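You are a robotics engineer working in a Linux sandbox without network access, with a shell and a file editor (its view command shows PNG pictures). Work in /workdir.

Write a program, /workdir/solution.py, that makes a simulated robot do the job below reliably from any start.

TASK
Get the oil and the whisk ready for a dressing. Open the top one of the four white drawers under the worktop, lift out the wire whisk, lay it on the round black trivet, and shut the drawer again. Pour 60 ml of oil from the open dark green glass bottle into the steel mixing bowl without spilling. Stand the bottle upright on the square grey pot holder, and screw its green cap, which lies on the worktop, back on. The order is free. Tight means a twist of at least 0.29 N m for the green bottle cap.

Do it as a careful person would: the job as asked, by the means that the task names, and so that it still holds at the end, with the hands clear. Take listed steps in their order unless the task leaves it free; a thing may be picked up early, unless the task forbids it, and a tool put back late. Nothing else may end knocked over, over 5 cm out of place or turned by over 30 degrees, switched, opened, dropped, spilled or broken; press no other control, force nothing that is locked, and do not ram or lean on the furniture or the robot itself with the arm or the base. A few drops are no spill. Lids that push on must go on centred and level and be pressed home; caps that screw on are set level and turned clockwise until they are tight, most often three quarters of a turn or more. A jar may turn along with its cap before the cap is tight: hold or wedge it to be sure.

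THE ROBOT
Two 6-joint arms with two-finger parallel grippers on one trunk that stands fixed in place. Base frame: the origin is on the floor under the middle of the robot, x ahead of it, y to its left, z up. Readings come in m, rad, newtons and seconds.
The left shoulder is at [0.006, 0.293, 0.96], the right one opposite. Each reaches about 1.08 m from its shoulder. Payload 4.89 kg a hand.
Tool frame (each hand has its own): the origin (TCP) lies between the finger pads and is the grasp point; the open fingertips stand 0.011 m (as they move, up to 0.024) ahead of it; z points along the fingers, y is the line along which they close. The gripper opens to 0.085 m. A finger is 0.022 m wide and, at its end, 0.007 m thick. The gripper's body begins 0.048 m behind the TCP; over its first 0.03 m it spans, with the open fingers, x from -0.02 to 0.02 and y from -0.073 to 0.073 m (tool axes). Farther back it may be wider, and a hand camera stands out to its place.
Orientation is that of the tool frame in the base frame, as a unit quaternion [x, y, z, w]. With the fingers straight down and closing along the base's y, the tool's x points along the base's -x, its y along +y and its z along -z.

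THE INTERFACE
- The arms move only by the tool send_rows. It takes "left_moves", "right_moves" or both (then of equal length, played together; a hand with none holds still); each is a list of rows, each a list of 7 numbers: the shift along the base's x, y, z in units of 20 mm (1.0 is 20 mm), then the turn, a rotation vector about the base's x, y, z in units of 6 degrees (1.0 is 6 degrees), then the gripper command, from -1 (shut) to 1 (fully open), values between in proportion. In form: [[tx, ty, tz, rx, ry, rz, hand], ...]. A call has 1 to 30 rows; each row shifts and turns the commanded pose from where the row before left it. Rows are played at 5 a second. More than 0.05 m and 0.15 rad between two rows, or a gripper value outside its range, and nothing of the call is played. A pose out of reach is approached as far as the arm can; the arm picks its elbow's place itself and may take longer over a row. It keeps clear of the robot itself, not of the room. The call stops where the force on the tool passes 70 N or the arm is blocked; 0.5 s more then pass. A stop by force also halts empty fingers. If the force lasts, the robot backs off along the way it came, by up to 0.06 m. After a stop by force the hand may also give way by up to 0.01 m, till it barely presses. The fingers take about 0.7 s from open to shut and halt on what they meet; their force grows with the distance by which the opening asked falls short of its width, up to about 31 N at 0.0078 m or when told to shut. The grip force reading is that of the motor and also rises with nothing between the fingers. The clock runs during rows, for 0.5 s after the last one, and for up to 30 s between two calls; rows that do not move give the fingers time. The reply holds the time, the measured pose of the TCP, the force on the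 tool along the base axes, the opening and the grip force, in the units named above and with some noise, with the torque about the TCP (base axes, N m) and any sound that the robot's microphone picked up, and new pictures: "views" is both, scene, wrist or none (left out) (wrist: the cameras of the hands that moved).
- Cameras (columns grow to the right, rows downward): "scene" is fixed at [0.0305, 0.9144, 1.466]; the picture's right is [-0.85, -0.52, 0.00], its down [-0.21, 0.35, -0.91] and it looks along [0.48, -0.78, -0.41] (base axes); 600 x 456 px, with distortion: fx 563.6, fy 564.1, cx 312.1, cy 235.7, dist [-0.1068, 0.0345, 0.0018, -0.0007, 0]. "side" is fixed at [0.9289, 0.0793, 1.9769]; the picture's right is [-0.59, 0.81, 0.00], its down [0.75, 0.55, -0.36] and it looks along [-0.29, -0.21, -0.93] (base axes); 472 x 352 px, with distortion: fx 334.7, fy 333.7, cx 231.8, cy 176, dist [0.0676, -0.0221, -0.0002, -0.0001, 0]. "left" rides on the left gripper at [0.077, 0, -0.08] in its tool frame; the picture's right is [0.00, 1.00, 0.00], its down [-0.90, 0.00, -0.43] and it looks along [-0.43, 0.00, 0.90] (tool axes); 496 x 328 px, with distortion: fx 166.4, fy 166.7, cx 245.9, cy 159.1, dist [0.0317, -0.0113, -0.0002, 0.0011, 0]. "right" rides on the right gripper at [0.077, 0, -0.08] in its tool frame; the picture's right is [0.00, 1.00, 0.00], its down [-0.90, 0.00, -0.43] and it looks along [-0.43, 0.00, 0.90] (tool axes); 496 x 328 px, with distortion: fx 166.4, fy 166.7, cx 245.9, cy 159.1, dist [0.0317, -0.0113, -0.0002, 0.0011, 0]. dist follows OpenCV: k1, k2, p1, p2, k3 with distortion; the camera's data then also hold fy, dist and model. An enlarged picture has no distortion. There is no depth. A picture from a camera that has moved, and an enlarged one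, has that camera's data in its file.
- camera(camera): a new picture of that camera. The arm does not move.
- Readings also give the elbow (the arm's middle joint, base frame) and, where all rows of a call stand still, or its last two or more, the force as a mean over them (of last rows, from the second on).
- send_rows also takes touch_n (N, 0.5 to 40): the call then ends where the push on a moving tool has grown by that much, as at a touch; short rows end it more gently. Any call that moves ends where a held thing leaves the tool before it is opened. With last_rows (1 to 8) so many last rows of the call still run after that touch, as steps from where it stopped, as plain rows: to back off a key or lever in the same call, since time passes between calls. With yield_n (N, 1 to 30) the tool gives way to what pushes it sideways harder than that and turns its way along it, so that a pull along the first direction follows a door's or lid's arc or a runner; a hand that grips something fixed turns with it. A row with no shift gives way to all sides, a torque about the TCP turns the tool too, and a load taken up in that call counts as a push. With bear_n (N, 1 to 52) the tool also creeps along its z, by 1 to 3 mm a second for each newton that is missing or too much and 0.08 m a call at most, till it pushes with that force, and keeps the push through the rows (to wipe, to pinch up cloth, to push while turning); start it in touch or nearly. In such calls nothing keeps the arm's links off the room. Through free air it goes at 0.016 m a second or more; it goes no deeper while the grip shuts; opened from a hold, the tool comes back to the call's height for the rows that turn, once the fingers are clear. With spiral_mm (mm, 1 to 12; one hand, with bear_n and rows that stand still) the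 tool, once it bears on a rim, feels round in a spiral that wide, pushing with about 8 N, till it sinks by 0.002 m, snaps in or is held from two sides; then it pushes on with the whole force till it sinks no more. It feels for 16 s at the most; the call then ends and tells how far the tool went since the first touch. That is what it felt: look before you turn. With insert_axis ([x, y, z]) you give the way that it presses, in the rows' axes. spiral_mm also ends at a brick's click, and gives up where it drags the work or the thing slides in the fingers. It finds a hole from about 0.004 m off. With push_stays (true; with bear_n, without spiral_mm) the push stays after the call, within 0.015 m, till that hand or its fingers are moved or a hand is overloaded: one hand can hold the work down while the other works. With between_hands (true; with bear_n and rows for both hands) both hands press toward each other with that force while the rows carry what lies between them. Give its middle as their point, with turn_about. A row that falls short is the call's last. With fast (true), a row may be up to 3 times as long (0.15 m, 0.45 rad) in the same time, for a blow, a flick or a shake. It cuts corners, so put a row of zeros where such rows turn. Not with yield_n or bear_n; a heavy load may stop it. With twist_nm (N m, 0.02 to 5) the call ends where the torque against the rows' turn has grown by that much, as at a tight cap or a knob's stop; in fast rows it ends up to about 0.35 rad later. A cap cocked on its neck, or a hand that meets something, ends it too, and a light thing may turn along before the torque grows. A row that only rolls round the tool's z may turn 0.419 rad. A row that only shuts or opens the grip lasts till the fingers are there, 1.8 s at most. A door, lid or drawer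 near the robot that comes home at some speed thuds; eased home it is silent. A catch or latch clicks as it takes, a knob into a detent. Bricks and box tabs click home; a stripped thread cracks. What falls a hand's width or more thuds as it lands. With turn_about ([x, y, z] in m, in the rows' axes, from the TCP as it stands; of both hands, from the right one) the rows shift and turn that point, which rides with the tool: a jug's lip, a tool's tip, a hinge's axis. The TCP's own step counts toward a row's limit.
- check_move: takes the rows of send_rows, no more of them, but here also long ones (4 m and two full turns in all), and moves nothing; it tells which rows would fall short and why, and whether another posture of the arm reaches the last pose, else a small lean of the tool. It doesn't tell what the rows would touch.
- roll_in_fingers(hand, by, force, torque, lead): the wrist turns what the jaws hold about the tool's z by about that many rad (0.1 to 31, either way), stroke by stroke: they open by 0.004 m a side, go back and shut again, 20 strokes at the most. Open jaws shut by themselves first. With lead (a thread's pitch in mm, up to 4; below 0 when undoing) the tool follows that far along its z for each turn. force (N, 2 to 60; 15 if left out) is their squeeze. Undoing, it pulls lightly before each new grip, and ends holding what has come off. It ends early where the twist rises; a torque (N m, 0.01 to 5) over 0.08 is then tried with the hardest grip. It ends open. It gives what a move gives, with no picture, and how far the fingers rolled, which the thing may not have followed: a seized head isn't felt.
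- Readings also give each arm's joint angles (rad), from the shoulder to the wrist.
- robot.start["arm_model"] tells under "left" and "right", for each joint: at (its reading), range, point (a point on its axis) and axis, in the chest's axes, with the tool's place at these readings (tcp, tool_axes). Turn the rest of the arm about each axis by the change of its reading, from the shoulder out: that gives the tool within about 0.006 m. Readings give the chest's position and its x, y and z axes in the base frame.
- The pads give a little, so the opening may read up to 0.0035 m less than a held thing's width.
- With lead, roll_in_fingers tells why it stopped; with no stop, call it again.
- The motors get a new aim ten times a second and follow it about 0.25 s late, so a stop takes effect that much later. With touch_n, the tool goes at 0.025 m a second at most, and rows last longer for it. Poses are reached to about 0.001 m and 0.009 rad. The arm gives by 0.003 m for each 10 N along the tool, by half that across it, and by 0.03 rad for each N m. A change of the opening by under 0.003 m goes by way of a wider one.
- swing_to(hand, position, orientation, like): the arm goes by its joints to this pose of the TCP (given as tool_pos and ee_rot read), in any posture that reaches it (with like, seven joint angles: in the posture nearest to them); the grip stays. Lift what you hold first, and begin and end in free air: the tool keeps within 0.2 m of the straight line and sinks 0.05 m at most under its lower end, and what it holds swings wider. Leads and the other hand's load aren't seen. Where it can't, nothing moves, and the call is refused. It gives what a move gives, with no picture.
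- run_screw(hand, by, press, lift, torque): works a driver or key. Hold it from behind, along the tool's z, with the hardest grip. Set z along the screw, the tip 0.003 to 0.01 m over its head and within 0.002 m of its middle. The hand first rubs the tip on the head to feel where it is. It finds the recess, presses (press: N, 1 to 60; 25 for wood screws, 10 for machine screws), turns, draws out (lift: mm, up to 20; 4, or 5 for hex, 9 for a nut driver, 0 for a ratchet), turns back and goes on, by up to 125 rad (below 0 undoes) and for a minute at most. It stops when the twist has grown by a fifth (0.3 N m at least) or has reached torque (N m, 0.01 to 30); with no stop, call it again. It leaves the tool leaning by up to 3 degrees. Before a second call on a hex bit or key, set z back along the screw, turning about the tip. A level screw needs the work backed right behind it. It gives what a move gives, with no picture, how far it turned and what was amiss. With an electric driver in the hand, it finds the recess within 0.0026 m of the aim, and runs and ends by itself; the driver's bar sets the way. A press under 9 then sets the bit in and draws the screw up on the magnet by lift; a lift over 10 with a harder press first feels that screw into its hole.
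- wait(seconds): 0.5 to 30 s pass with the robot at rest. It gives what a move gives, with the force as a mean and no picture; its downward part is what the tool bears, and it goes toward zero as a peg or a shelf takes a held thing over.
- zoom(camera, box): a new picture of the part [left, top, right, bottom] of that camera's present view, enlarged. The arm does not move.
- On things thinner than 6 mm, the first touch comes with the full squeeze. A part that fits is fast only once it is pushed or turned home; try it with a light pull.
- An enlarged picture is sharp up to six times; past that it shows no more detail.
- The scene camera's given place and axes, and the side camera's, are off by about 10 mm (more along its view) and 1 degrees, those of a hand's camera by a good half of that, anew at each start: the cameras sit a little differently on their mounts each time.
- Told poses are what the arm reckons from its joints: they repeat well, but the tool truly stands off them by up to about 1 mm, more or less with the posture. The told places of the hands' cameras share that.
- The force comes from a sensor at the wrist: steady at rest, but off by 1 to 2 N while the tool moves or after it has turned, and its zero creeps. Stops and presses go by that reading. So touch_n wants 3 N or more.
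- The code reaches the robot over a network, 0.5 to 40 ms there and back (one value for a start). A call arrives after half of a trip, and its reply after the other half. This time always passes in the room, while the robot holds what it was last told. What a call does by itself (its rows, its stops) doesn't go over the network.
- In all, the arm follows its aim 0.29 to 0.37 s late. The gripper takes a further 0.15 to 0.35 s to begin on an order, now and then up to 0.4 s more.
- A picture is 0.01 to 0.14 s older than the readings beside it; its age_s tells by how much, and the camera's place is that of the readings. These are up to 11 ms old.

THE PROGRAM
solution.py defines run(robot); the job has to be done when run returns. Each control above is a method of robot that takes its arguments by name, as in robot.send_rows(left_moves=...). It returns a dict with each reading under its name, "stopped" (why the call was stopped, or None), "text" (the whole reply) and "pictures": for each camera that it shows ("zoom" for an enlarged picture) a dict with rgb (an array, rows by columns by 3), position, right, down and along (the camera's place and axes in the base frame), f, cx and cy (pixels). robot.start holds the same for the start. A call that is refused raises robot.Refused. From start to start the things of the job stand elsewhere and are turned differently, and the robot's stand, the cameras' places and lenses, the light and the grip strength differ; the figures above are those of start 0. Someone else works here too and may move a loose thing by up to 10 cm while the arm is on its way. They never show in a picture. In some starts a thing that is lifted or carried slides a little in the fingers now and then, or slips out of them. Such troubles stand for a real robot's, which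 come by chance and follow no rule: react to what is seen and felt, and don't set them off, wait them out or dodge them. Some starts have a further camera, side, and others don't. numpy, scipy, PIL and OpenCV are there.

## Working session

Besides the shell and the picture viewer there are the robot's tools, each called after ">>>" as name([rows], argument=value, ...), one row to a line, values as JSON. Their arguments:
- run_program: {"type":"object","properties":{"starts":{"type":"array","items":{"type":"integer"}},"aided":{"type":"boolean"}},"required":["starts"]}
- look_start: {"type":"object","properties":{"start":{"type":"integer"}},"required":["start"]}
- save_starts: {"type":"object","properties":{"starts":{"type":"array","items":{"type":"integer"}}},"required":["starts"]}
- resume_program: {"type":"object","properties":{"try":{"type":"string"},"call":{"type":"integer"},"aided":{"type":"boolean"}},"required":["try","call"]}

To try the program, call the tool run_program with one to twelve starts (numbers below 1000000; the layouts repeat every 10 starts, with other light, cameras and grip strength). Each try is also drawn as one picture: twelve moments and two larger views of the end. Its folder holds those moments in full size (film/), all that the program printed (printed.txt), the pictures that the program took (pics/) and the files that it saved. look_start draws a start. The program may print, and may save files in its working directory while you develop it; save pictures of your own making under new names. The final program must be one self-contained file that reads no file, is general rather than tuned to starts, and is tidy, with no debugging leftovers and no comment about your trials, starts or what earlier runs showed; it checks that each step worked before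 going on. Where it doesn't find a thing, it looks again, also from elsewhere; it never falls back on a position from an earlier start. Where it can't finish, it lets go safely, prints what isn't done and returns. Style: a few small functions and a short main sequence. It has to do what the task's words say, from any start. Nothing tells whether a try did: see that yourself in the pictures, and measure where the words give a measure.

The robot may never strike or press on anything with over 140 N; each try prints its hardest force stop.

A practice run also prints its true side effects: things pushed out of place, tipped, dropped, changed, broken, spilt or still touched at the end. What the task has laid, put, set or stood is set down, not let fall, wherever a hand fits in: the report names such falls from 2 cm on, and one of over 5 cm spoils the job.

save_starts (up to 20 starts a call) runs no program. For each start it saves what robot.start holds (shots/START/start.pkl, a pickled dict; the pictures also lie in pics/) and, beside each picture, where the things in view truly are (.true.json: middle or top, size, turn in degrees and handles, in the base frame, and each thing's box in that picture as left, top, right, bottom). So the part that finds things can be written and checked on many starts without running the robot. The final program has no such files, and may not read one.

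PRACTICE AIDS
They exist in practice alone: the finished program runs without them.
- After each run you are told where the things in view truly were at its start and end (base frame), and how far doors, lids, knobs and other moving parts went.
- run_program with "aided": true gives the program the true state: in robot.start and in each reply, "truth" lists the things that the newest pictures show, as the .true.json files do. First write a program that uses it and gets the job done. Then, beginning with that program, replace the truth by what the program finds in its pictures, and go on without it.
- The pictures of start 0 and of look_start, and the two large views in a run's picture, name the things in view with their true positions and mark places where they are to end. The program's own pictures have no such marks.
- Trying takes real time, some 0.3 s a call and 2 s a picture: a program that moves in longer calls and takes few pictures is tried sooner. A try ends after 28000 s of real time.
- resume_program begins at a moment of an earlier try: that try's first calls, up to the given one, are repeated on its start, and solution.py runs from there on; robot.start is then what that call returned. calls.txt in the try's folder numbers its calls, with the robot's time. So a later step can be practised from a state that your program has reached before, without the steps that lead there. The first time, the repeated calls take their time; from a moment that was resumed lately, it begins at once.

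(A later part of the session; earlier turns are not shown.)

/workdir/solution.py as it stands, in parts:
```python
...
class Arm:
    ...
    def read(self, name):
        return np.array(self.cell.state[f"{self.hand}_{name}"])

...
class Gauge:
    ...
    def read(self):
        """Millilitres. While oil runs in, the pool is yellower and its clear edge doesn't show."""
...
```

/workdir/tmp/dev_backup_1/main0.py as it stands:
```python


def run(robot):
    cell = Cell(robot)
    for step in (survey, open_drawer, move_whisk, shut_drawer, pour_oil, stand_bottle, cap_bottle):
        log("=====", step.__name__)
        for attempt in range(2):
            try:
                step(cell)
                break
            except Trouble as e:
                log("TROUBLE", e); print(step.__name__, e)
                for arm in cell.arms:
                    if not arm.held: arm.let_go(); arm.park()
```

```bash
cd /workdir/dev; cat cell.py survey.py drawer.py
```

```text
class Cell:
    """The two arms and what is known of the room."""

    def __init__(self, robot):
        self.robot, self.state = robot, dict(robot.start)
        self.arms = [Arm(self, "left"), Arm(self, "right")]
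        self.front, self.places, self.first_places, self.drawn, self.poured = None, {}, {}, 0.0, 0.0
        self.obstacles = {"robot": [block(np.eye(4), [-0.15, -0.57, 0.72], [0.172, 0.57, 0.812]), column([-0.1, 0, 0], 0.04, 2), column([-0.1, 0, 1.45], 0.13, 1)],
                          "unseen": [block(np.eye(4), [0.35, -2, 0], [2, 2, 1.18])]}

    def call(self, control, **arguments):
        reply = getattr(self.robot, control)(**arguments)
        self.state.update(reply)
        return reply

    @property
    def free(self):
        return [arm for arm in self.arms if not arm.held]

    def holder(self, name):
        return next((arm for arm in self.arms if arm.held == name), None)

    def furnish(self, F):
        """The furniture, and room for whatever stands on the back of the worktop."""
        self.front = F
        self.obstacles.update(
            worktop=[block(F, [0.012, -0.27, 0.83], [0.8, 1.2, WORKTOP - 0.012]), block(F, [0.012, -0.27, 0.83], [0.03, 1.2, WORKTOP])],
            cupboards=[block(F, [0.03, -0.27, 0], [0.8, 1.2, 0.69]), block(F, [0.03, 0.25, 0], [0.8, 1.2, 0.86])],
            room=[block(F, [0.1, -0.9, 0], [0.8, -0.28, 0.9]), block(F, [0.25, -0.9, 0], [0.8, -0.3, 1]), block(F, [0.8, -2, 0], [1, 2, 3]), block(F, [-2, 1.17, 0], [1, 1.4, 3])],
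            clutter=[block(F, [0.3, -0.27, 0.87], [0.8, 1.2, 0.9]), block(F, [0.3, -0.2, 0.87], [0.8, 0.04, 0.945]), block(F, [0.56, -0.27, 0.87], [0.8, 0.08, 1.06])])

    def draw(self, out):
        """Note how far out the drawer is."""
        self.drawn = out
        self.obstacles["drawer"] = [block(self.front, [0.03 - out, -0.25, 0.69], [0.06 - out, 0.25, 0.83])] + [block(self.front, [0.03 - out, u - 0.01, 0.69], [0.1, u + 0.01, 0.815]) for u in (-0.22, 0.22)]
        self.obstacles["handle"] = [block(self.front, [-0.007 - out, -0.1, 0.75], [0.03 - out, 0.1, 0.77])]

    def put(self, thing, place):
        self.places[thing], self.obstacles[thing.name] = place, thing.columns(place)
        self.first_places.setdefault(thing, place)

    def around(self, place, reach, step):
        return grid(place[:3, 3], (self.front[:3, 0], -reach, reach), (self.front[:3, 1], -reach, reach), step)

    def views(self, thing, near):
        """Pictures of the surroundings of a thing's place, by the free hands that see it from where they are."""
        region = self.around(near, 0.11, 0.11)[..., None, :] + thing.corners
        return [arm.look(region) for arm in self.free if arm.sees(placed(near, thing.corners))]

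    def spot(self, thing, near):
        """How well a thing shows near a place, and its pose."""
        views = self.views(thing, near)
        if not views:
            return 0.0, near
        quality, place = thing.find(views, self.front, self.around(near, 0.11, 0.005))
        raised = thing in (BOTTLE, CAP, LYING_CAP) and HOLDER in self.places and norm((place - self.places[HOLDER])[:2, 3]) < 0.075
        level = standing(*place[:2, 3], z=WORKTOP + raised * HOLDER_HEIGHT)
        return (quality, place) if np.isclose(place[2, 3], level[2, 3]) else thing.find(views, self.front, self.around(level, 0.04, 0.005))

    def glance(self, thing):
        """A thing's pose, near where it was or else anywhere it may have got to; or None."""
        last = self.places.get(thing)
        found = [(0.2, None) if last is None else max((0.12, None), self.spot(thing, last), key=score_of)]
        if (last is None or found[0][0] < 0.25) and self.free:
            guesses = thing.guesses([arm.look(worktop_grid(self.front)) for arm in self.free], self.front)
            others = [self.spot(thing, guess) for guess in guesses if thing.name not in self.obstacles or norm((guess - last)[:2, 3]) < 0.25]
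            found += [other for other in others if other[0] > 0.2]
        return max(found, key=score_of)[1]

    def seek(self, thing, scouts, trust=0.0):
        """Look for a thing from where the hands are, else send the scouts to other places; tell whether it showed.

        If it hasn't moved, only the trusted share of a change in its turn is taken over.
        """
        last, place = self.places.get(thing), self.glance(thing)
        targets = [last] if thing.name in self.obstacles else [self.front @ standing(0.2, u) for u in (0.2, 0.55, -0.05)]
        for elevations, target, arm in product(((50, 40), (65, 75)), targets, scouts):
            if place is None and (goals := arm.viewpoints(placed(target, thing.corners), (0.5, 0.6, 0.7), elevations)):
                with suppress(NoWay):
                    arm.go(*goals)
                place = self.glance(thing)
                arm.park()
        if place is not None:
            if thing.name in self.obstacles and norm((place - last)[:2, 3]) < 0.015:
                change = (yaw_of(inv(last) @ place) + thing.symmetry / 2) % thing.symmetry - thing.symmetry / 2
                place = pose(place[:3, 3], turn(UP, yaw_of(last) + trust * change))
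            self.put(thing, place)
        return place is not None

    def locate(self, thing):
        if not self.seek(thing, self.free):
            raise Trouble(f"the {thing.name} isn't to be seen")
        return self.places[thing]

    def confirm(self, thing, scouts=(), within=0.015):
        """Look again just before acting on a thing, as the plan holds only if little has changed; tell whether it showed."""
        last, seen = self.places[thing], self.seek(thing, scouts, 0.5)
        if norm((self.places[thing] - last)[:2, 3]) > within:
            raise Trouble(f"the {thing.name} isn't where it was")
        return seen


def ranked(options):
    """The options whose score, the first of their items, is above zero, the best first."""
    return sorted((option for option in options if option[0] > 0), key=score_of, reverse=True)


def weighed(options, worth, count):
    """So many of the best options that are worth something for the step after, scored with that worth too."""
    return list(islice(filter(score_of, ((score * max(0, worth(*rest)), *rest) for score, *rest in ranked(options))), count))


def best(options, what):
    """The rest of the option with the highest score, if that is above zero."""
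    score, *rest = max(options, key=score_of, default=[0])
    log("plan", what, round(score, 4), [getattr(r, "hand", r) for r in rest if np.ndim(r) == 0])
    if score <= 0:
        raise Trouble(f"no arm can {what}")
    return rest


def merit(ease, enough, cost=0.0):
    """A plan's score: none without room to spare, and less for a cost."""
    return (min(ease, enough) - 0.003) * np.exp(-cost)


def calibrate(arm):
    """Find the camera's mount with the fingers against the wall."""
    for azimuth, pitch in ((0.3, 0.87), (-0.2, 0.75), (0.7, 0.65)):
        arm.go(mirrored(arm.hand, tool_pose([0.42, -0.3, 1.38], azimuth, pitch)))
        arm.cell.call("wait", seconds=0.5)
        whole = arm.picture()
        height, width = whole.rgb.shape[:2]
        mount, share = find_mount(whole, [arm.picture([left, height / 2, left + width / 2, height]) for left in (0, width / 2)])
        log("mount", share, difference(MOUNT, mount))
        if share > 0.85:
            arm.mount = mount
            return
    raise Trouble(f"the {arm.hand} camera doesn't show its fingers clearly")


def find_counter(cell):
    for azimuth in (None, 0.8, -0.3):
        for arm in cell.arms if azimuth else ():
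            arm.go(mirrored(arm.hand, tool_pose([0.36, -0.42, 1.38], azimuth, 0.95)))
        rough, length, arm = max(((*find_front(arm.picture()), arm) for arm in cell.arms), key=lambda f: f[1])
        view = arm.look(np.vstack(front_shape(rough)))
        if length > 0.4:
            values, _ = search([view], [-view.light], front_shape, rough, [0.01, 0.012, 0.03])
            values, share = fit([view], front_shape, values, [0.01, 0.01, 0.03])
            log("front", rough, length, values, share)
            if share > 0.75:
                return standing(*values, z=0)
    raise Trouble("the drawers aren't to be seen")


def survey(cell):
    for arm in cell.arms:
        calibrate(arm)
    cell.furnish(find_counter(cell))
    cell.draw(0.0)
    for arm in cell.arms:
        arm.park()
    for thing in (HOLDER, BOTTLE, BOWL, TRIVET, CAP):
        cell.locate(thing)
    del cell.obstacles["unseen"]


DRAWER_FLOOR = 0.729
WHISK_BALLS = np.array([[*whisk_axis(x), np.interp(x, *WHISK_PROFILE.T)] for x in np.linspace(-0.135, 0.12, 10)])


def handle_pose(F, out, pitch, skew, side):
    G = tool_pose(placed(F, [-out, 0, HANDLE]), yaw_of(F), pitch)
    return backed(G @ pose([0, 0, 0], turn([1, 0, 0], skew) @ turn(UP, side * np.pi / 2)), 0.006)


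def drawer_grips(F, start, end):
    """Costs, poses at both ends and openings: on the handle or, well out, on the top edge of the drawer's front."""
    pitches, skews = np.radians([20, 30, 40, 50]), np.radians(range(-45, 46, 15))
    for first, last, skew, side in product(pitches, pitches, skews, (-1, 1)):
        if (last - first) * (end - start) >= 0 and min(first, last) < 0.8:
            yield 0.3 * (abs(skew) + abs(last - first)), handle_pose(F, start, first, skew, side), handle_pose(F, end, last, skew, side), 0.036
    for u, side in product((0, -0.1, 0.1, -0.16, 0.16), (-1, 1)) if min(start, end) > 0.15 else ():
        yield 2 + abs(u), *(F @ tool_pose([0.043 - out, u, 0.823], side * np.pi / 2, np.pi / 2) for out in (start, end)), 0.06


def drawer_plans(cell, start, end):
    for arm, (cost, A, B, opening) in product(cell.free, drawer_grips(cell.front, start, end)):
        ease = arm.ease(line(backed(A, 0.04), A, B, backed(B, 0.04), step=0.08), ignore=["drawer", "handle"], opening=opening)
        yield merit(ease, 0.015, cost), arm, A, B, opening


def slide_drawer(cell, end):
    """Take the top drawer to so far out; the last of the way home goes by feel."""
    start, inwards = cell.drawn, cell.front[:3, 0]
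    arm, A, B, arm.opening = best(drawer_plans(cell, start, end), "move the drawer")
    arm.go(backed(A, 0.04))
    try:
        arm.seize("drawer", [backed(A, 0.04), A], (0.006, arm.opening - 0.018), [B if end else moved(B, -0.012 * inwards)])
        home = not end and arm.move(moved(B, 0.012 * inwards), speed=0.01, touch_n=18)
    finally:
        pulled = (backed(A, -0.006) - backed(arm.pose, -0.006))[:3, 3] @ inwards
        cell.draw(start if "drawer" in cell.obstacles else max(0.0, start + pulled))
        arm.let_go()
    arm.park()
    if abs(cell.drawn - end) > 0.008 or not (end or home):
        raise Trouble("the drawer didn't follow")


def drawer_stops(cell):
    """How far out a hand can take the handle, and how far the trunk lets the drawer come."""
    front = lambda out: placed(cell.front, [[0.03 - out, u, 0.78] for u in (-0.25, 0.25)] + [[-0.01 - out, u, 0.78] for u in (-0.1, 0.1)])
    outs = [out for out in np.arange(0.46, 0.15, -0.01) if distance_to(cell.obstacles["robot"][0], front(out)).min() > 0.012]
    for out in outs[::2]:
        if any(plan[0] > 0.004 for plan in drawer_plans(cell, 0, out)):
            return out, outs[0]
    raise Trouble("the drawer has no room to open")


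def open_drawer(cell):
    for out in drawer_stops(cell):
        if out > cell.drawn + 0.03:
            slide_drawer(cell, out)


def shut_drawer(cell):
    if not ranked(drawer_plans(cell, cell.drawn, 0)):
        slide_drawer(cell, drawer_stops(cell)[0] - 0.02)
    slide_drawer(cell, 0.0)


def pinch(point, floor, azimuth, pitch, lean=0.0):
    """A pose in which the fingertips shut on a point and stay just clear of the floor under it."""
    G = turned(tool_pose(point, azimuth, pitch), point, heading(azimuth), lean)
    lowest = placed(G, list(product((-0.009, 0.009), (-0.026, 0.026), [0.023])))[:, 2].min()
    return backed(G, (floor + 0.003 - lowest) / -G[2, 2])


def carried(grip, balls):
    """Balls of a thing's frame in that of the tool, whose pose in the thing's frame is the grip."""
    return np.column_stack([placed(inv(grip), balls[:, :3]), balls[:, 3]])


def whisk_floors(cell):
    """Where the whisk may lie: in the drawer or, later, on the worktop above it."""
    drawer = grid([-cell.drawn, 0, DRAWER_FLOOR], ([1, 0, 0], 0.06, min(0.51, cell.drawn + 0.07)), ([0, 1, 0], -0.21, 0.21), FINE)
    worktop = grid(WORKTOP * UP, ([1, 0, 0], 0.02, 0.32), ([0, 1, 0], -0.25, 0.3), FINE)
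    return placed(cell.front, drawer), placed(cell.front, worktop)


def see_whisk(cell):
    """Look for the whisk from one place after another till it shows clearly."""
    found = [(0.42, None)]
    for azimuths, floor in product((range(-40, 41, 10), range(-90, -19, 10), range(20, 91, 10)), whisk_floors(cell)):
        points = floor[::20, ::20].reshape(-1, 3)
        for arm in sorted(cell.free, key=lambda arm: norm(arm.pose[:3, 3] - points.mean(0))):
            if goals := arm.viewpoints(points, (0.5, 0.45, 0.4, 0.34), (65, 75, 55), np.degrees(yaw_of(cell.front)) + azimuths):
                arm.go(*goals)
                found.append(find_whisk(arm.look(floor), cell.front, floor))
                arm.park()
                break
        score, W = max(found, key=score_of)
        if score > 0.54:
            break
    if W is None:
        raise Trouble("the whisk isn't to be seen")
    return W


def way_up(cell, W):
    """The whisk's poses from where it lies to above the worktop, turned and drawn out from under it as far as needed."""
    if W[2, 3] > WORKTOP - 0.01:
        return [moved(W, 0.06 * UP)]
    for swing in np.radians([0, 20, -20, 40, -40, 60, -60]):
        V = W @ standing(0, 0, swing, 0.015)
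        centres, radii = placed(inv(cell.front) @ V, WHISK_BALLS[:, :3])[:, :2], WHISK_BALLS[:, 3:]
        least, most = ([0.08 - cell.drawn, -0.195] - centres + radii).max(0), ([-0.015, 0.195] - centres - radii).min(0)
        if least[0] < most[0]:
            break
    V = moved(V, cell.front[:3, :2] @ np.clip(0, least, most))
    return [moved(W, 0.008 * UP), V, moved(V, (WORKTOP + 0.05 - V[2, 3]) * UP)]


def whisk_grips(cell, W):
    """By the handle where it can be reached, else by the wires."""
    stations, lift = ((-0.045, 0), (-0.07, 0.2), (-0.032, 0.3), (-0.1, 0.6), (0.02, 1.5), (0.05, 1.7), (0.095, 2)), way_up(cell, W)
    for (x, cost), azimuth, pitch, lean in product(stations, (0, np.pi), np.radians(range(60, 136, 15)), (0, -0.2, 0.2, -0.4, 0.4)):
        grip = pinch(whisk_axis(x), 0, azimuth, pitch, lean)
        opening = min(OPEN, 2 * np.interp(x, *WHISK_PROFILE.T) + 0.024)
        for arm in cell.free:
            ease = arm.ease([backed(W @ grip, 0.14), backed(W @ grip, 0.05), W @ grip, *lift @ grip], ignore=["whisk", "trivet"], opening=opening)
            yield merit(ease, 0.02, cost + 2 * abs(lean) + 0.5 * abs(pitch - 1.5)), arm, grip, opening


def whisk_beds(cell, arm, grip):
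    """Ways to lay the whisk on the trivet, its heavy handle a little inward, its ends off the pot holder and the worktop's edge."""
    for yaw in np.radians(range(0, 360, 10)):
        W = standing(*cell.places[TRIVET][:2, 3], yaw, WORKTOP + TRIVET_HEIGHT) @ pose([0.015, 0, 0])
        ease = arm.ease([moved(W @ grip, 0.04 * UP), W @ grip, backed(W @ grip, 0.05)], ignore=["whisk", "trivet", "pot holder"], load=carried(grip, WHISK_BALLS), opening=0.045)
        centres, radii = placed(W, WHISK_BALLS[:, :3]), WHISK_BALLS[:, 3]
        crowding = np.max([0.14 - norm(centres - cell.places[HOLDER][:3, 3], axis=1) + radii, 0.03 - placed(inv(cell.front), centres)[:, 0] + radii], initial=0)
        yield merit(ease, 0.015, 20 * crowding + 0.05 * norm(difference(arm.pose, W @ grip)[1])), W


def take_whisk(cell):
    W = see_whisk(cell)
    laid = lambda arm, grip, _: min(0.003, max(map(score_of, whisk_beds(cell, arm, grip))))
    arm, grip, opening = best(weighed(whisk_grips(cell, W), laid, 40), "take the whisk")
    arm.go(backed(W @ grip, 0.14))
    arm.opening, arm.hold = opening, grip
    arm.move(backed(W @ grip, 0.05))
    arm.seize("whisk", [backed(W @ grip, 0.05), W @ grip], (0.005, opening - 0.008), way_up(cell, W) @ grip, carried(grip, WHISK_BALLS))
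    return arm


def whisk_on_trivet(cell):
    """Whether the middle of the whisk shows well inside the trivet's edge."""
    top = moved(cell.places[TRIVET], TRIVET_HEIGHT * UP)
    floor = cell.around(top, 0.2, FINE)
    found = (find_whisk(arm.look(floor), cell.front, floor) for arm in cell.free)
    return any(score > 0.35 and norm((W - top)[:2, 3]) < 0.06 for score, W in found)


def move_whisk(cell):
    for thing in (HOLDER, TRIVET):
        cell.seek(thing, cell.free)
    arm = cell.holder("whisk") or take_whisk(cell)
    W, = best(whisk_beds(cell, arm, arm.hold), "lay the whisk on the trivet")
    arm.go(moved(W @ arm.hold, 0.04 * UP), upright=True)
    cell.confirm(TRIVET, cell.free, 0.025)
    arm.set_down(W @ arm.hold)
    arm.let_go()
    cell.obstacles["whisk"] = [block(W, [-0.145, -0.03, 0], [0.145, 0.03, 0.025]), block(W, [0.03, -0.03, 0], [0.145, 0.03, 0.055])]
    arm.park()
    if not whisk_on_trivet(cell):
        raise Trouble("the whisk doesn't show on the trivet")
```

```bash
cd /workdir/dev; cat oil.py cap.py main0.py dbg.py
```

```text
BOTTLE_BALLS = np.array([[0, 0, z, r] for z, r in [(0.01, 0.048), (0.04, 0.042), (0.075, 0.042), (0.115, 0.042), (0.155, 0.042), (0.19, 0.042), (0.245, 0.018), (0.278, 0.018)]])
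BODY_GRIPS = [tool_pose(0.125 * UP - 0.009 * heading(azimuth), azimuth, 0.5) for azimuth in np.radians(range(0, 360, 90))]
NECK_GRIPS = [tool_pose(0.255 * UP - 0.008 * heading(azimuth), azimuth, pitch) for azimuth in np.radians(range(0, 360, 10)) for pitch in (0.1, 0.5, 0.9)]
HIGH_HOLD = 0.15
WANTED, POISED = 60.0, 80.0
POOL_RADIUS, POOL_FLOOR, POOL_FLARE, POOL_ML = 0.046, 0.0023, 1.3, 9600
DEPTHS = np.arange(-0.005, 0.02, 0.0001)


def level_back(G, distance):
    return moved(G, -distance * unit(G[:3, 2] * [1, 1, 0]))


def bottle_ease(arm, G):
    """A hand that is rolled too far can't come round with the bottle upright."""
    if not ik(arm.hand, G)[0, 5] < 1.5:
        return -1.0
    return arm.ease([level_back(G, 0.075), G, moved(G, 0.05 * UP)], ignore=["bottle", "pot holder"], load=NO_LOAD, opening=OPEN)


def reach_bottle(cell, arm, grip):
    """Come up to the bottle in stages, looking at it each time; give the rest of the way in."""
    for distance in (0.15, 0.075):
        stage = level_back(cell.places[BOTTLE] @ grip, distance)
        if distance < 0.1 or arm.ease([stage]) > 0.01:
            arm.go(stage)
            cell.confirm(BOTTLE)
    return [level_back(cell.places[BOTTLE] @ grip, distance) for distance in (0.075, 0)]


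def check_hold(arm):
    """See with the other camera how the bottle has slid and swung between the fingers, and allow for it."""
    G, doubt = arm.pose, [0.002, 0.002, 0.005, 0.02]
    B = G @ inv(arm.hold)
    slid = lambda x, y, z, lean: moved(turned(B, G[:3, 3], G[:3, 1], lean), [x, y, z])
    shape = lambda values: [placed(slid(*values), part) for part in BOTTLE.parts]
    if arm.other.sees(placed(B, BOTTLE.corners)):
        view = arm.other.look(placed(B, BOTTLE.corners) + solid((0.03, -0.08), (0.03, 0.03))[:, None])
        guesses = product([0], [0], np.linspace(-0.06, 0.02, 5), np.linspace(-0.16, 0.16, 5))
        start, clarity = max((search([view], [-np.log(view.rgb[..., 2] + 10)], shape, guess, doubt) for guess in guesses), key=lambda s: s[1] - 0.4 * abs(s[0][3]))
        values, share = fit([view], shape, start, doubt)
        log("hold", values, round(share, 2), round(clarity, 2))
        if min(clarity, share) > 0.45:
            hold = inv(slid(0, 0, *values[2:] * (np.abs(values[2:]) > [0.008, 0.06]))) @ G
            arm.hold, arm.origin, arm.load = hold, list(arm.origin @ inv(arm.hold) @ hold), carried(hold, BOTTLE_BALLS)


def take_bottle(cell, arms, grips):
    B = cell.locate(BOTTLE)
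    arm, grip = best(((merit(bottle_ease(arm, B @ grip), 0.04), arm, grip) for arm in arms for grip in grips), "take the bottle")
    way_in, arm.hold = reach_bottle(cell, arm, grip), grip
    arm.seize("bottle", way_in, (0.064, 0.076) if grip[2, 3] < 0.2 else (0.023, 0.033), [moved(way_in[-1], 0.05 * UP)], carried(grip, BOTTLE_BALLS))
    check_hold(arm)
    arm.move(arm.origin[-1])
    return arm


def put_bottle(cell, arm, suits):
    """Stand the held bottle on the pot holder, near its middle, turned as suits the next step."""
    middle, spots = cell.locate(HOLDER)[:3, 3], [np.zeros(3), *ring(0.012, 0, count=8), *ring(0.024, 0, count=8)]
    stands = ((standing(*(middle + spot)[:2], yaw, WORKTOP + HOLDER_HEIGHT), norm(spot)) for spot in spots for yaw in np.radians(range(0, 360, 10)))
    ease = lambda G: min(bottle_ease(arm, G), 0.015 + arm.ease([moved(G, 0.05 * UP)]))
    stands = ranked((merit(ease(B @ arm.hold), 0.025, 40 * off), B) for B, off in stands)
    B, = best(weighed(stands, suits, 12) or stands, "stand the bottle on the pot holder")
    arm.go(moved(B @ arm.hold, 0.05 * UP), upright=True)
    cell.confirm(HOLDER, cell.free)
    check_hold(arm)
    arm.move(moved(B @ arm.hold, 0.04 * UP))
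    arm.set_down(B @ arm.hold)
    arm.let_go()
    cell.put(BOTTLE, B)
    arm.park()


def tilted(bowl, hold, towards, twist, tilt):
    """The tool's pose as the bottle tips sideways about its shoulder, till its mouth is over the middle of the bowl."""
    away = max(0, 1 - (tilt / 75) ** 2)
    pivot = bowl[:3, 3] - (0.125 + 0.05 * away) * heading(towards) + (0.168 + 0.15 * away) * UP
    R = turn(heading(towards + np.pi / 2), np.radians(tilt)) @ turn(UP, towards + twist - yaw_of(hold))
    return pose(pivot - 0.182 * R[:, 2], R) @ hold


def pour_plans(cell, arm, hold=BODY_GRIPS[0]):
    for towards, twist, side in product(np.radians(range(0, 360, 10)), np.radians(range(30, 106, 15)), (-1, 1)):
        tipped = partial(tilted, cell.places[BOWL], hold, towards, side * twist)
        ease = arm.ease([tipped(tilt) for tilt in range(0, 106, 15)], ignore=["bottle"], load=carried(hold, BOTTLE_BALLS), opening=0.07)
        yield merit(ease, 0.012, 1 - np.sin(twist)), tipped


def fetch_bottle(cell):
    """The bottle's body in a hand that can pour; if none reaches it, the bottle is first stood where one does."""
    cell.seek(BOWL, cell.free)
    pourers = [arm for arm in cell.arms if ranked(pour_plans(cell, arm))]
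    if not pourers:
        raise Trouble("no arm can pour into the bowl")
    suits = lambda B: max(merit(bottle_ease(arm, B @ grip), 0.03) for arm in pourers for grip in BODY_GRIPS)
    arm = cell.holder("bottle")
    if arm in pourers and arm.hold[2, 3] < HIGH_HOLD:
        return arm
    if arm or suits(cell.locate(BOTTLE)) <= 0.002:
        direct = any(bottle_ease(arm, cell.places[BOTTLE] @ grip) > 0.005 for arm in cell.arms for grip in BODY_GRIPS)
        put_bottle(cell, arm or take_bottle(cell, cell.arms, BODY_GRIPS if direct else NECK_GRIPS), suits)
    return take_bottle(cell, pourers, BODY_GRIPS)


def watched_pours(cell, arm):
    """Ways to pour, each with poses from which the other camera sees the bowl's floor; steep views come first."""
    points, plans = placed(cell.places[BOWL], solid((0.055, 0.008), (0.11, 0.105, 0, 12))), ranked(pour_plans(cell, arm, arm.hold))
    views = ((0.5, 0.6, 0.7, 0.4), (54, 49, 60)), ((0.6, 0.7, 0.8, 0.9), (46, 43)), ((0.8, 0.9, 1.0), (41, 39, 37))
    for view, (_, tipped) in product(views, plans[::len(plans) // 20 + 1]):
        sweep, pouring = arm.swept([tipped(tilt) for tilt in (0, 35, 65, 92)]), arm.swept([tipped(POISED), tipped(92)])
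        if goals := arm.other.viewpoints(points, *view, other=sweep, screens=pouring):
            yield tipped, goals


def ready_to_pour(cell, arm):
    """Bring the bottle up to the bowl, and the other camera to where it can watch."""
    cell.seek(BOWL, ())
    for tipped, goals in watched_pours(cell, arm):
        if arm.hold[2, 3] > HIGH_HOLD:
            raise Trouble("the bottle has slid far in the fingers")
        with suppress(NoWay):
            arm.go(tipped(0), upright=True)
            check_hold(arm)
            arm.other.go(*goals)
            d = arm.other.lens().eye - cell.places[BOWL][:3, 3]; log("plan watch", round(norm(d), 2), round(np.degrees(np.arcsin(d[2] / norm(d)))))
            cell.confirm(BOWL, within=0.025)
            if arm.hold[2, 3] < HIGH_HOLD:
                return tipped
    raise Trouble("the bowl can't be both reached and watched")


class Gauge:
    """Reads the oil in the bowl from how far it has climbed the wall, against a picture of the empty bowl."""

    def __init__(self, arm, bowl):
        self.arm, self.region, self.yellowest = arm, placed(bowl, ring(0.085, 0.01)), 0.0
        view, floor = self.look(), ring(POOL_RADIUS, POOL_FLOOR, count=240)
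        eye = view.eye - bowl[:3, 3]
        at_rim = floor + (eye - floor) * (0.105 - POOL_FLOOR) / (eye[2] - POOL_FLOOR)
        floor = floor[(norm(at_rim[:, :2], axis=1) < 0.102) & ~behind(view.eye, bowl[:3, 3] + floor * [1.2, 1.2, 1], *arm.screens())]
        middle, clarity = find_circles(view, bowl[:3, 3], floor, (0.014, 0.014, 0)) if len(floor) > 30 else (None, 0)
        log("zero", len(floor), clarity, *(middle - bowl[:3, 3] if clarity else ()))
        if clarity < 0.2:
            raise Trouble("the bowl's floor doesn't show")
        self.wall = middle + floor + DEPTHS[:, None, None] * (POOL_FLARE * unit(floor * [1, 1, 0]) + UP)
        self.empty = np.log(view.sample(self.wall) + 8)

    def look(self):
        return self.arm.look(self.region, blanked=False)

    def read(self):
        """Millilitres. While oil runs in, the pool is yellower and its clear edge doesn't show."""
        change = np.nan_to_num(np.log(self.look().sample(self.wall) + 8) - self.empty)
        dry = change[-30:].mean(0)
        profile = np.median(change - dry, 1)
        wet, yellow = norm(profile, axis=1) > 0.16, np.mean(profile[:30, 1] - profile[:30, 2])
        self.yellowest = max(self.yellowest, yellow)
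        depth = DEPTHS[wet].max(initial=0) + 0.0016 * (yellow > 0.7 * self.yellowest) if yellow > 0.07 else 0.0
        volume = POOL_ML * depth
        log("oil", self.arm.cell.state["time_s"], round(depth * 1000, 1), round(volume, 1), np.median(np.abs(dry - np.median(dry, 0))).round(3), round(yellow, 2))
        return volume


def trickle(cell, arm, tipped, gauge, tilt):
    """Tip the bottle on from a tilt by small steps, thinning the flow as the bowl nears what is wanted, then back; give the last tilt."""
    tip = lambda *angles: arm.play([arm.row(*difference(tipped(a), tipped(b))) for a, b in zip(angles, angles[1:])])
    tip(*np.linspace(POISED, tilt, 8))
    flow = 0.0
    while cell.poured + 2.5 + 0.3 * flow < WANTED and tilt < 104:
        before, then = cell.poured, cell.state["time_s"]
        step = np.clip(0.07 * (np.clip((WANTED - before) / 5, 2, 5) - flow), -0.6, 0.35)
        tip(tilt, tilt + step)
        tilt, cell.poured = tilt + step, gauge.read()
        flow = (cell.poured - before) / (cell.state["time_s"] - then)
        log("tilt", round(tilt, 2), round(flow, 1))
    tip(*np.linspace(tilt, POISED, int(abs(tilt - POISED) / 6) + 2))
    cell.call("wait", seconds=3)
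    cell.poured = np.median([gauge.read() for _ in range(3)])
    return tilt


def pour_oil(cell):
    if not cell.poured:
        arm = fetch_bottle(cell)
        tipped = ready_to_pour(cell, arm)
        way = [tipped(tilt) for tilt in np.linspace(0, POISED, 11)]
        arm.move(*way)
        try:
            if not cell.confirm(BOWL, within=0.025):
                raise Trouble("the bowl is hidden")
            gauge, tilt = Gauge(arm.other, cell.places[BOWL]), POISED
            for _ in range(3):
                tilt = trickle(cell, arm, tipped, gauge, tilt) - 1.5
                if not 0 < cell.poured < WANTED - 5:
                    break
        finally:
            arm.move(*way[::-1])
        arm.other.park()
    if abs(cell.poured - WANTED) > 9:
        raise Trouble(f"the bowl shows about {cell.poured:.0f} ml")


def off_holder(cell):
    return norm((cell.places[HOLDER] - cell.locate(BOTTLE))[:2, 3]) > 0.038


def stand_bottle(cell):
    """On the pot holder, turned so that it can be held and capped there."""
    if cell.holder("bottle") or off_holder(cell):
        cell.seek(CAP, ())
        picks = cap_picks(cell, moved(cell.places[HOLDER], HOLDER_HEIGHT * UP))
        put_bottle(cell, cell.holder("bottle") or take_bottle(cell, cell.arms, BODY_GRIPS), lambda B: max(map(score_of, cap_plans(B, picks)), default=0))
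        if off_holder(cell):
            raise Trouble("the bottle doesn't stand on the pot holder")


CAP_BALLS = np.array([[0, 0, 0.011, 0.018]])
AZIMUTHS = np.radians(range(0, 360, 10))
CAP_GRIPS = {pitch: np.array([pinch(0.012 * UP, 0, azimuth, np.radians(pitch)) for azimuth in AZIMUTHS]) for pitch in (90, 80, 70, 62, 56, 50)}
TURNING_GRIPS = [backed(tool_pose(0.011 * UP, azimuth, pitch), 0.02) for azimuth in (0, np.pi) for pitch in AZIMUTHS]
SPINS = np.array([standing(0, 0, yaw, 0) for yaw in AZIMUTHS])
ON_BACK = pose(0.022 * UP, turn([0, 1, 0], np.pi))
CAP_RIMS, MOUTH_RIMS = solid((0.01645, 0), (0.01615, 0.0219)), solid((0.0136, 0), (0.0106, 0))
TIGHT = 0.5


def cap_picks(cell, B):
    """For each arm and pitch of the hand, the best grip on the cap, with the bottle standing at B."""
    picks, C = [], cell.places[CAP]
    for arm, (pitch, grips) in product(cell.arms, CAP_GRIPS.items()):
        options = dict(ignore=["cap", "pot holder", "worktop", "bottle"], extra=BOTTLE.columns(B), other=arm.other.resting, load=NO_LOAD, opening=0.055)
        eases = np.minimum(arm.eases(C @ grips, **options), arm.eases(moved(C, 0.06 * UP) @ grips, **options))
        beside = [distance_to(cell.obstacles["pot holder"][0], placed(C @ grip, [[0, y, 0.02] for y in (-0.032, 0.032)])).min() for grip in grips]
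        picks += ranked((merit(ease, 0.03, 100 * max(0, 0.005 - gap)), arm, pitch, grip) for ease, gap, grip in zip(eases, beside, grips))[:1]
    return picks


def cap_plans(B, picks):
    """Ways for one hand to pick the cap and turn it, from an azimuth by a sweep, while the other steadies the bottle with a grip."""
    for (score, arm, pitch, pick), grip in product(picks, BODY_GRIPS):
        helper, way_in, empty = arm.other, [level_back(B @ grip, 0.075), B @ grip], dict(load=NO_LOAD, opening=OPEN)
        steady = helper.ease(way_in, ignore=["bottle", "pot holder", "cap"], other=arm.resting, **empty)
        if steady > 0.003:
            overs = [pose(B[:3, 3] + (BOTTLE_HEIGHT + z) * UP) @ CAP_GRIPS[pitch] for z in (-0.022, 0.035)]
            eases = np.min([arm.eases(poses, ignore=["bottle"], other=helper.swept(way_in, **empty), load=NO_LOAD, opening=0.05) for poses in overs], 0)
            for k, count in product(range(36), (4, 6, 9, 12)):
                ease = min(steady, eases[k - np.arange(count + 1)].min())
                yield score ** 0.5 * merit(ease, 0.025, 100 / pitch - 0.5 * np.log(count)), arm, pick, grip, AZIMUTHS[k], AZIMUTHS[count]


def take_cap(cell, arm, grip, cap=CAP):
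    arm.go(moved(cell.places[cap] @ grip, 0.06 * UP))
    cell.confirm(cap)
    G, arm.opening, arm.hold = cell.places[cap] @ grip, 0.055, grip
    arm.seize("cap", [moved(G, 0.035 * UP), G], (0.029, 0.036), [moved(G, 0.05 * UP)], carried(grip, CAP_BALLS))


def hollowness(views, C):
    """Above zero if the end of the cap that is its top in this pose shows open, below zero if it shows closed."""
    rim, inside = (placed(C, ring(radius, 0.0217)) for radius in (0.0148, 0.009))
    facing = [view for view in views if unit(view.eye - C[:3, 3]) @ C[:3, 2] > 0.25]
    return np.nansum([np.median(view.sample(rim, view.light) - view.sample(inside, view.light)) - 0.25 for view in facing])


def turn_cap_over(cell, cap, lies):
    """Take the cap, which lies as any of these poses say, and stand it where it first was; or else lay it there so that a second grip can."""
    holds, ends = list(product(cell.arms, TURNING_GRIPS)), cell.first_places[CAP] @ np.vstack([SPINS, SPINS @ ON_SIDE])
    eases = lambda poses: np.min([[arm.eases(pose(z * UP) @ poses @ grip, ignore=["cap", "pot holder", "clutter"], opening=0.055) for arm, grip in holds] for z in (0, 0.06)], 0) - 0.006
    taken, (stood, laid) = eases(cell.places[cap] @ lies), np.hsplit(eases(ends), 2)
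    onward = np.minimum(laid, stood.max(1, keepdims=True)).max(0)
    scores = np.minimum(taken.max(1, keepdims=True), np.hstack([stood, np.minimum(laid, onward)])) * np.repeat([1, 0.2], len(SPINS))
    arm, grip, lie, end = best(((row.max(), *hold, lies[first.argmax()], ends[row.argmax()]) for row, hold, first in zip(scores, holds, taken)), "turn the cap over")
    take_cap(cell, arm, lie @ grip, cap)
    arm.go(moved(end @ grip, 0.04 * UP))
    arm.set_down(end @ grip)
    arm.let_go()
    cell.put(CAP, cell.first_places[CAP])
    arm.park()


def right_cap(cell):
    """Find the cap; if it lies on its side or its back, turn it over till its open end is down."""
    for _ in range(5):
        if not cell.seek(CAP, cell.free):
            cell.put(CAP, cell.locate(LYING_CAP))
        C = cell.places[CAP]
        views = cell.views(CAP, C)
        flat, lying = (sum(cap.find([view], cell.front, cell.around(C, 0.02, 0.005))[0] for view in views) for cap in (CAP, LYING_CAP))
        log("lie", round(flat, 2), round(lying, 2), round(hollowness(views, C), 2))
        if lying > 1.4 * flat:
            _, place = cell.spot(LYING_CAP, C)
            cell.put(LYING_CAP, place)
            turn_cap_over(cell, LYING_CAP, [min(ON_SIDE, ON_SIDE @ ON_BACK, key=lambda lie: hollowness(views, place @ lie))])
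        elif hollowness(views, C) > 0:
            turn_cap_over(cell, CAP, SPINS @ ON_BACK)
        else:
            return
    raise Trouble("the cap doesn't come to stand")


def see_cap_and_mouth(cell, arm):
    """The middle of the held cap's lower edge, its lean between the fingers, and the middle of the bottle's mouth below it."""
    cell.call("wait", seconds=0.5)
    cap, mouth = (arm.pose @ inv(arm.hold))[:3, 3], cell.places[BOTTLE][:3, 3] + BOTTLE_HEIGHT * UP
    log("expected", cap, mouth)
    cap_view, mouth_view = (arm.look(point + solid((0.028, -0.005), (0.028, 0.025)), blanked=False) for point in (cap, mouth))
    cap, _ = find_circles(cap_view, cap, CAP_RIMS, (0.008, 0.008, 0.007))
    leaning = ((*find_circles(cap_view, cap, CAP_RIMS @ turn(arm.pose[:3, 1], -lean), [0.003] * 3), lean) for lean in np.radians(range(-16, 17, 4)))
    cap, cap_fit, lean = max(leaning, key=itemgetter(1))
    mouth, mouth_fit = find_circles(mouth_view, mouth, MOUTH_RIMS, (0.014, 0.014, 0))
    log("capfit", cap_fit, cap, "mouth", mouth_fit, mouth, round(np.degrees(lean)))
    if min(cap_fit, mouth_fit) < 0.45:
        raise Trouble("the cap and the bottle's mouth don't show clearly")
    return cap, lean, mouth


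def seat_cap(cell, arm):
    """Lower the cap level over the neck, feeling round for it if it bears on the rim; give a point on its axis."""
    cap, lean, mouth = see_cap_and_mouth(cell, arm)
    on_rim, in_hand = moved(turned(arm.pose, cap, arm.pose[:3, 1], -lean), mouth - cap), placed(inv(arm.pose), cap)
    for height in (0.01, 0.006):
        arm.move(moved(on_rim, height * UP), speed=0.04)
    arm.move(moved(on_rim, -0.02 * UP), speed=0.008, touch_n=4)
    sunk = lambda: (on_rim - arm.pose)[2, 3]
    log("sunk", sunk())
    if sunk() < 0.01:
        cell.call("send_rows", **{arm.hand + "_moves": [arm.row()] * 5}, bear_n=8, spiral_mm=5, insert_axis=[0, 0, -1])
        log("sunk", sunk(), (arm.pose - on_rim)[:2, 3])
    if sunk() < 0.01:
        arm.move(moved(on_rim, 0.035 * UP), speed=0.04)
        raise Trouble("the cap doesn't go over the neck")
    arm.origin = []
    return placed(arm.pose, in_hand)


def screw_cap(arm, axis, sweep):
    """Turn the cap clockwise, stroke by stroke, till the twist stops it in two strokes running; give the whole turn."""
    seat, angle, total, stopped = arm.pose, 0.0, 0.0, False
    helix = lambda a, b: [moved(turned(seat, axis, UP, -angle), -0.0007 * angle * UP) for angle in np.linspace(a, b, 12)]
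    while total < 4 * np.pi:
        arm.grip(0.05)
        arm.move(*helix(angle, 0), speed=0.24)
        arm.grip(0)
        again, parts = stopped, np.linspace(0, sweep, int(sweep / 0.5) + 2)
        stopped = any(arm.follow(helix(a, b), 0.04 if again else 0.1, twist_nm=TIGHT) for a, b in zip(parts, parts[1:]))
        angle = -difference(seat, arm.pose)[1][2]
        total += max(angle, 0.05)
        log("stroke", angle, total, stopped)
        if stopped and again and angle < 0.3:
            return total
    raise Trouble("the cap doesn't tighten")


def cap_bottle(cell):
    stand_bottle(cell)
    right_cap(cell)
    B = cell.places[BOTTLE]
    arm, pick, grip, azimuth, sweep = best(cap_plans(B, cap_picks(cell, B)), "screw the cap on")
    log("plan pitch", round(np.degrees(np.arcsin(-pick[2, 2]))), "off", round(1000 * norm((B - cell.places[HOLDER])[:2, 3])))
    take_cap(cell, arm, pick)
    arm.go(pose(B[:3, 3] + (BOTTLE_HEIGHT + 0.035) * UP, turn(UP, azimuth - yaw_of(pick))) @ pick)
    arm.other.seize("bottle", reach_bottle(cell, arm.other, grip), (0.064, 0.076))
    axis = seat_cap(cell, arm)
    total = screw_cap(arm, axis, sweep)
    for hand in (arm, arm.other):
        hand.let_go()
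        log(hand.look(axis + solid((0.04, -0.04), (0.04, 0.04)), blanked=False) and "")
    log(truth(cell).get('green bottle cap'), truth(cell).get('olive oil bottle'))
    cell.put(BOTTLE, cell.places[BOTTLE])
    for hand in (arm, arm.other):
        hand.park()
    if total < 4:
        raise Trouble("the cap stuck early")


def recover(cell, keep):
    """Let go of what stands by itself, put back what is carried unless it is to be kept, and take the hands clear."""
    for action, arm in product((Arm.let_go, Arm.put_back), sorted(cell.arms, key=lambda arm: len(arm.origin))):
        if not arm.origin or action is Arm.put_back and arm.held not in keep:
            with suppress(Trouble, cell.robot.Refused):
                action(arm)


def attempt(cell, step, times=5):
    for left in reversed(range(times)):
        try:
            log("=====", step.__name__)
            step(cell)
            return True
        except (Trouble, cell.robot.Refused) as trouble:
            log("TROUBLE", trouble)
            print(f"{step.__name__}: {trouble}")
            recover(cell, ("whisk", "bottle") if left else ())
    return False


def run(robot):
    cell = Cell(robot)
    seen = attempt(cell, survey, 2)
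    done = {"whisk on the trivet": seen and attempt(cell, open_drawer) and attempt(cell, move_whisk),
            "drawer shut": not cell.drawn or attempt(cell, shut_drawer),
            "60 ml of oil in the bowl": seen and attempt(cell, pour_oil),
            "cap screwed tight": seen and attempt(cell, cap_bottle),
            "bottle on the pot holder": seen and attempt(cell, stand_bottle)}
    print("Not done: " + ", ".join(goal for goal in done if not done[goal]) if not all(done.values()) else "Done.")


import pickle, json, time
_logf=open('log.txt','w')
def log(*a,**k): print(*a,file=_logf,flush=True)
np.set_printoptions(precision=4,suppress=True,linewidth=170)
_call = Cell.call
LOG = []
def _logged(self, control, **a):
    t = time.time()
    r = _call(self, control, **a)
    LOG.append(1)
    if r.get('pictures'):
        pickle.dump({'pictures': r['pictures'], 'args': a, 'state': {k: v for k, v in self.state.items() if k != 'pictures'}}, open(f'call{len(LOG):03d}.pkl', 'wb'))
    if control in ('zoom', 'camera'):
        log(f'#{len(LOG)}', control, a.get('camera'), np.round(a.get('box', [])))
        return r
    h = self.last = a.get('hand') or ('left' if 'left_moves' in a else 'right' if 'right_moves' in a else getattr(self,'last','left'))
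    extra = [l for l in r['text'].split('\n') if not l.startswith(('time_s', 'left_', 'right_', 'chest', 'left joints', 'right joints'))]
    log(f'#{len(LOG)}', r.get('time_s'), control[:4], h[0], len(a.get(h + '_moves', [])), *[r.get(f'{h}_{k}') for k in ('tool_pos', 'force', 'wrist_torque', 'width')], r['stopped'] or '', *extra, flush=True)
    return r
Cell.call = _logged
TRUTH = {}
def truth(cell):
    for t in cell.state.get('truth', []): TRUTH[t['name']] = t
    return TRUTH
def true_front(T):
    d = T['top worktop drawer']; a = -unit(d['axis']); h = np.array(d['handles'][0]) + a * d['now']
    return pose(h * [1, 1, 0], np.column_stack([a, np.cross(UP, a), UP]))
MOCK=False
```

```bash
cd /workdir/dev; ./mk; python3 -c "import ast;ast.parse(open('../solution.py').read())"
```

```text
(no output)
```

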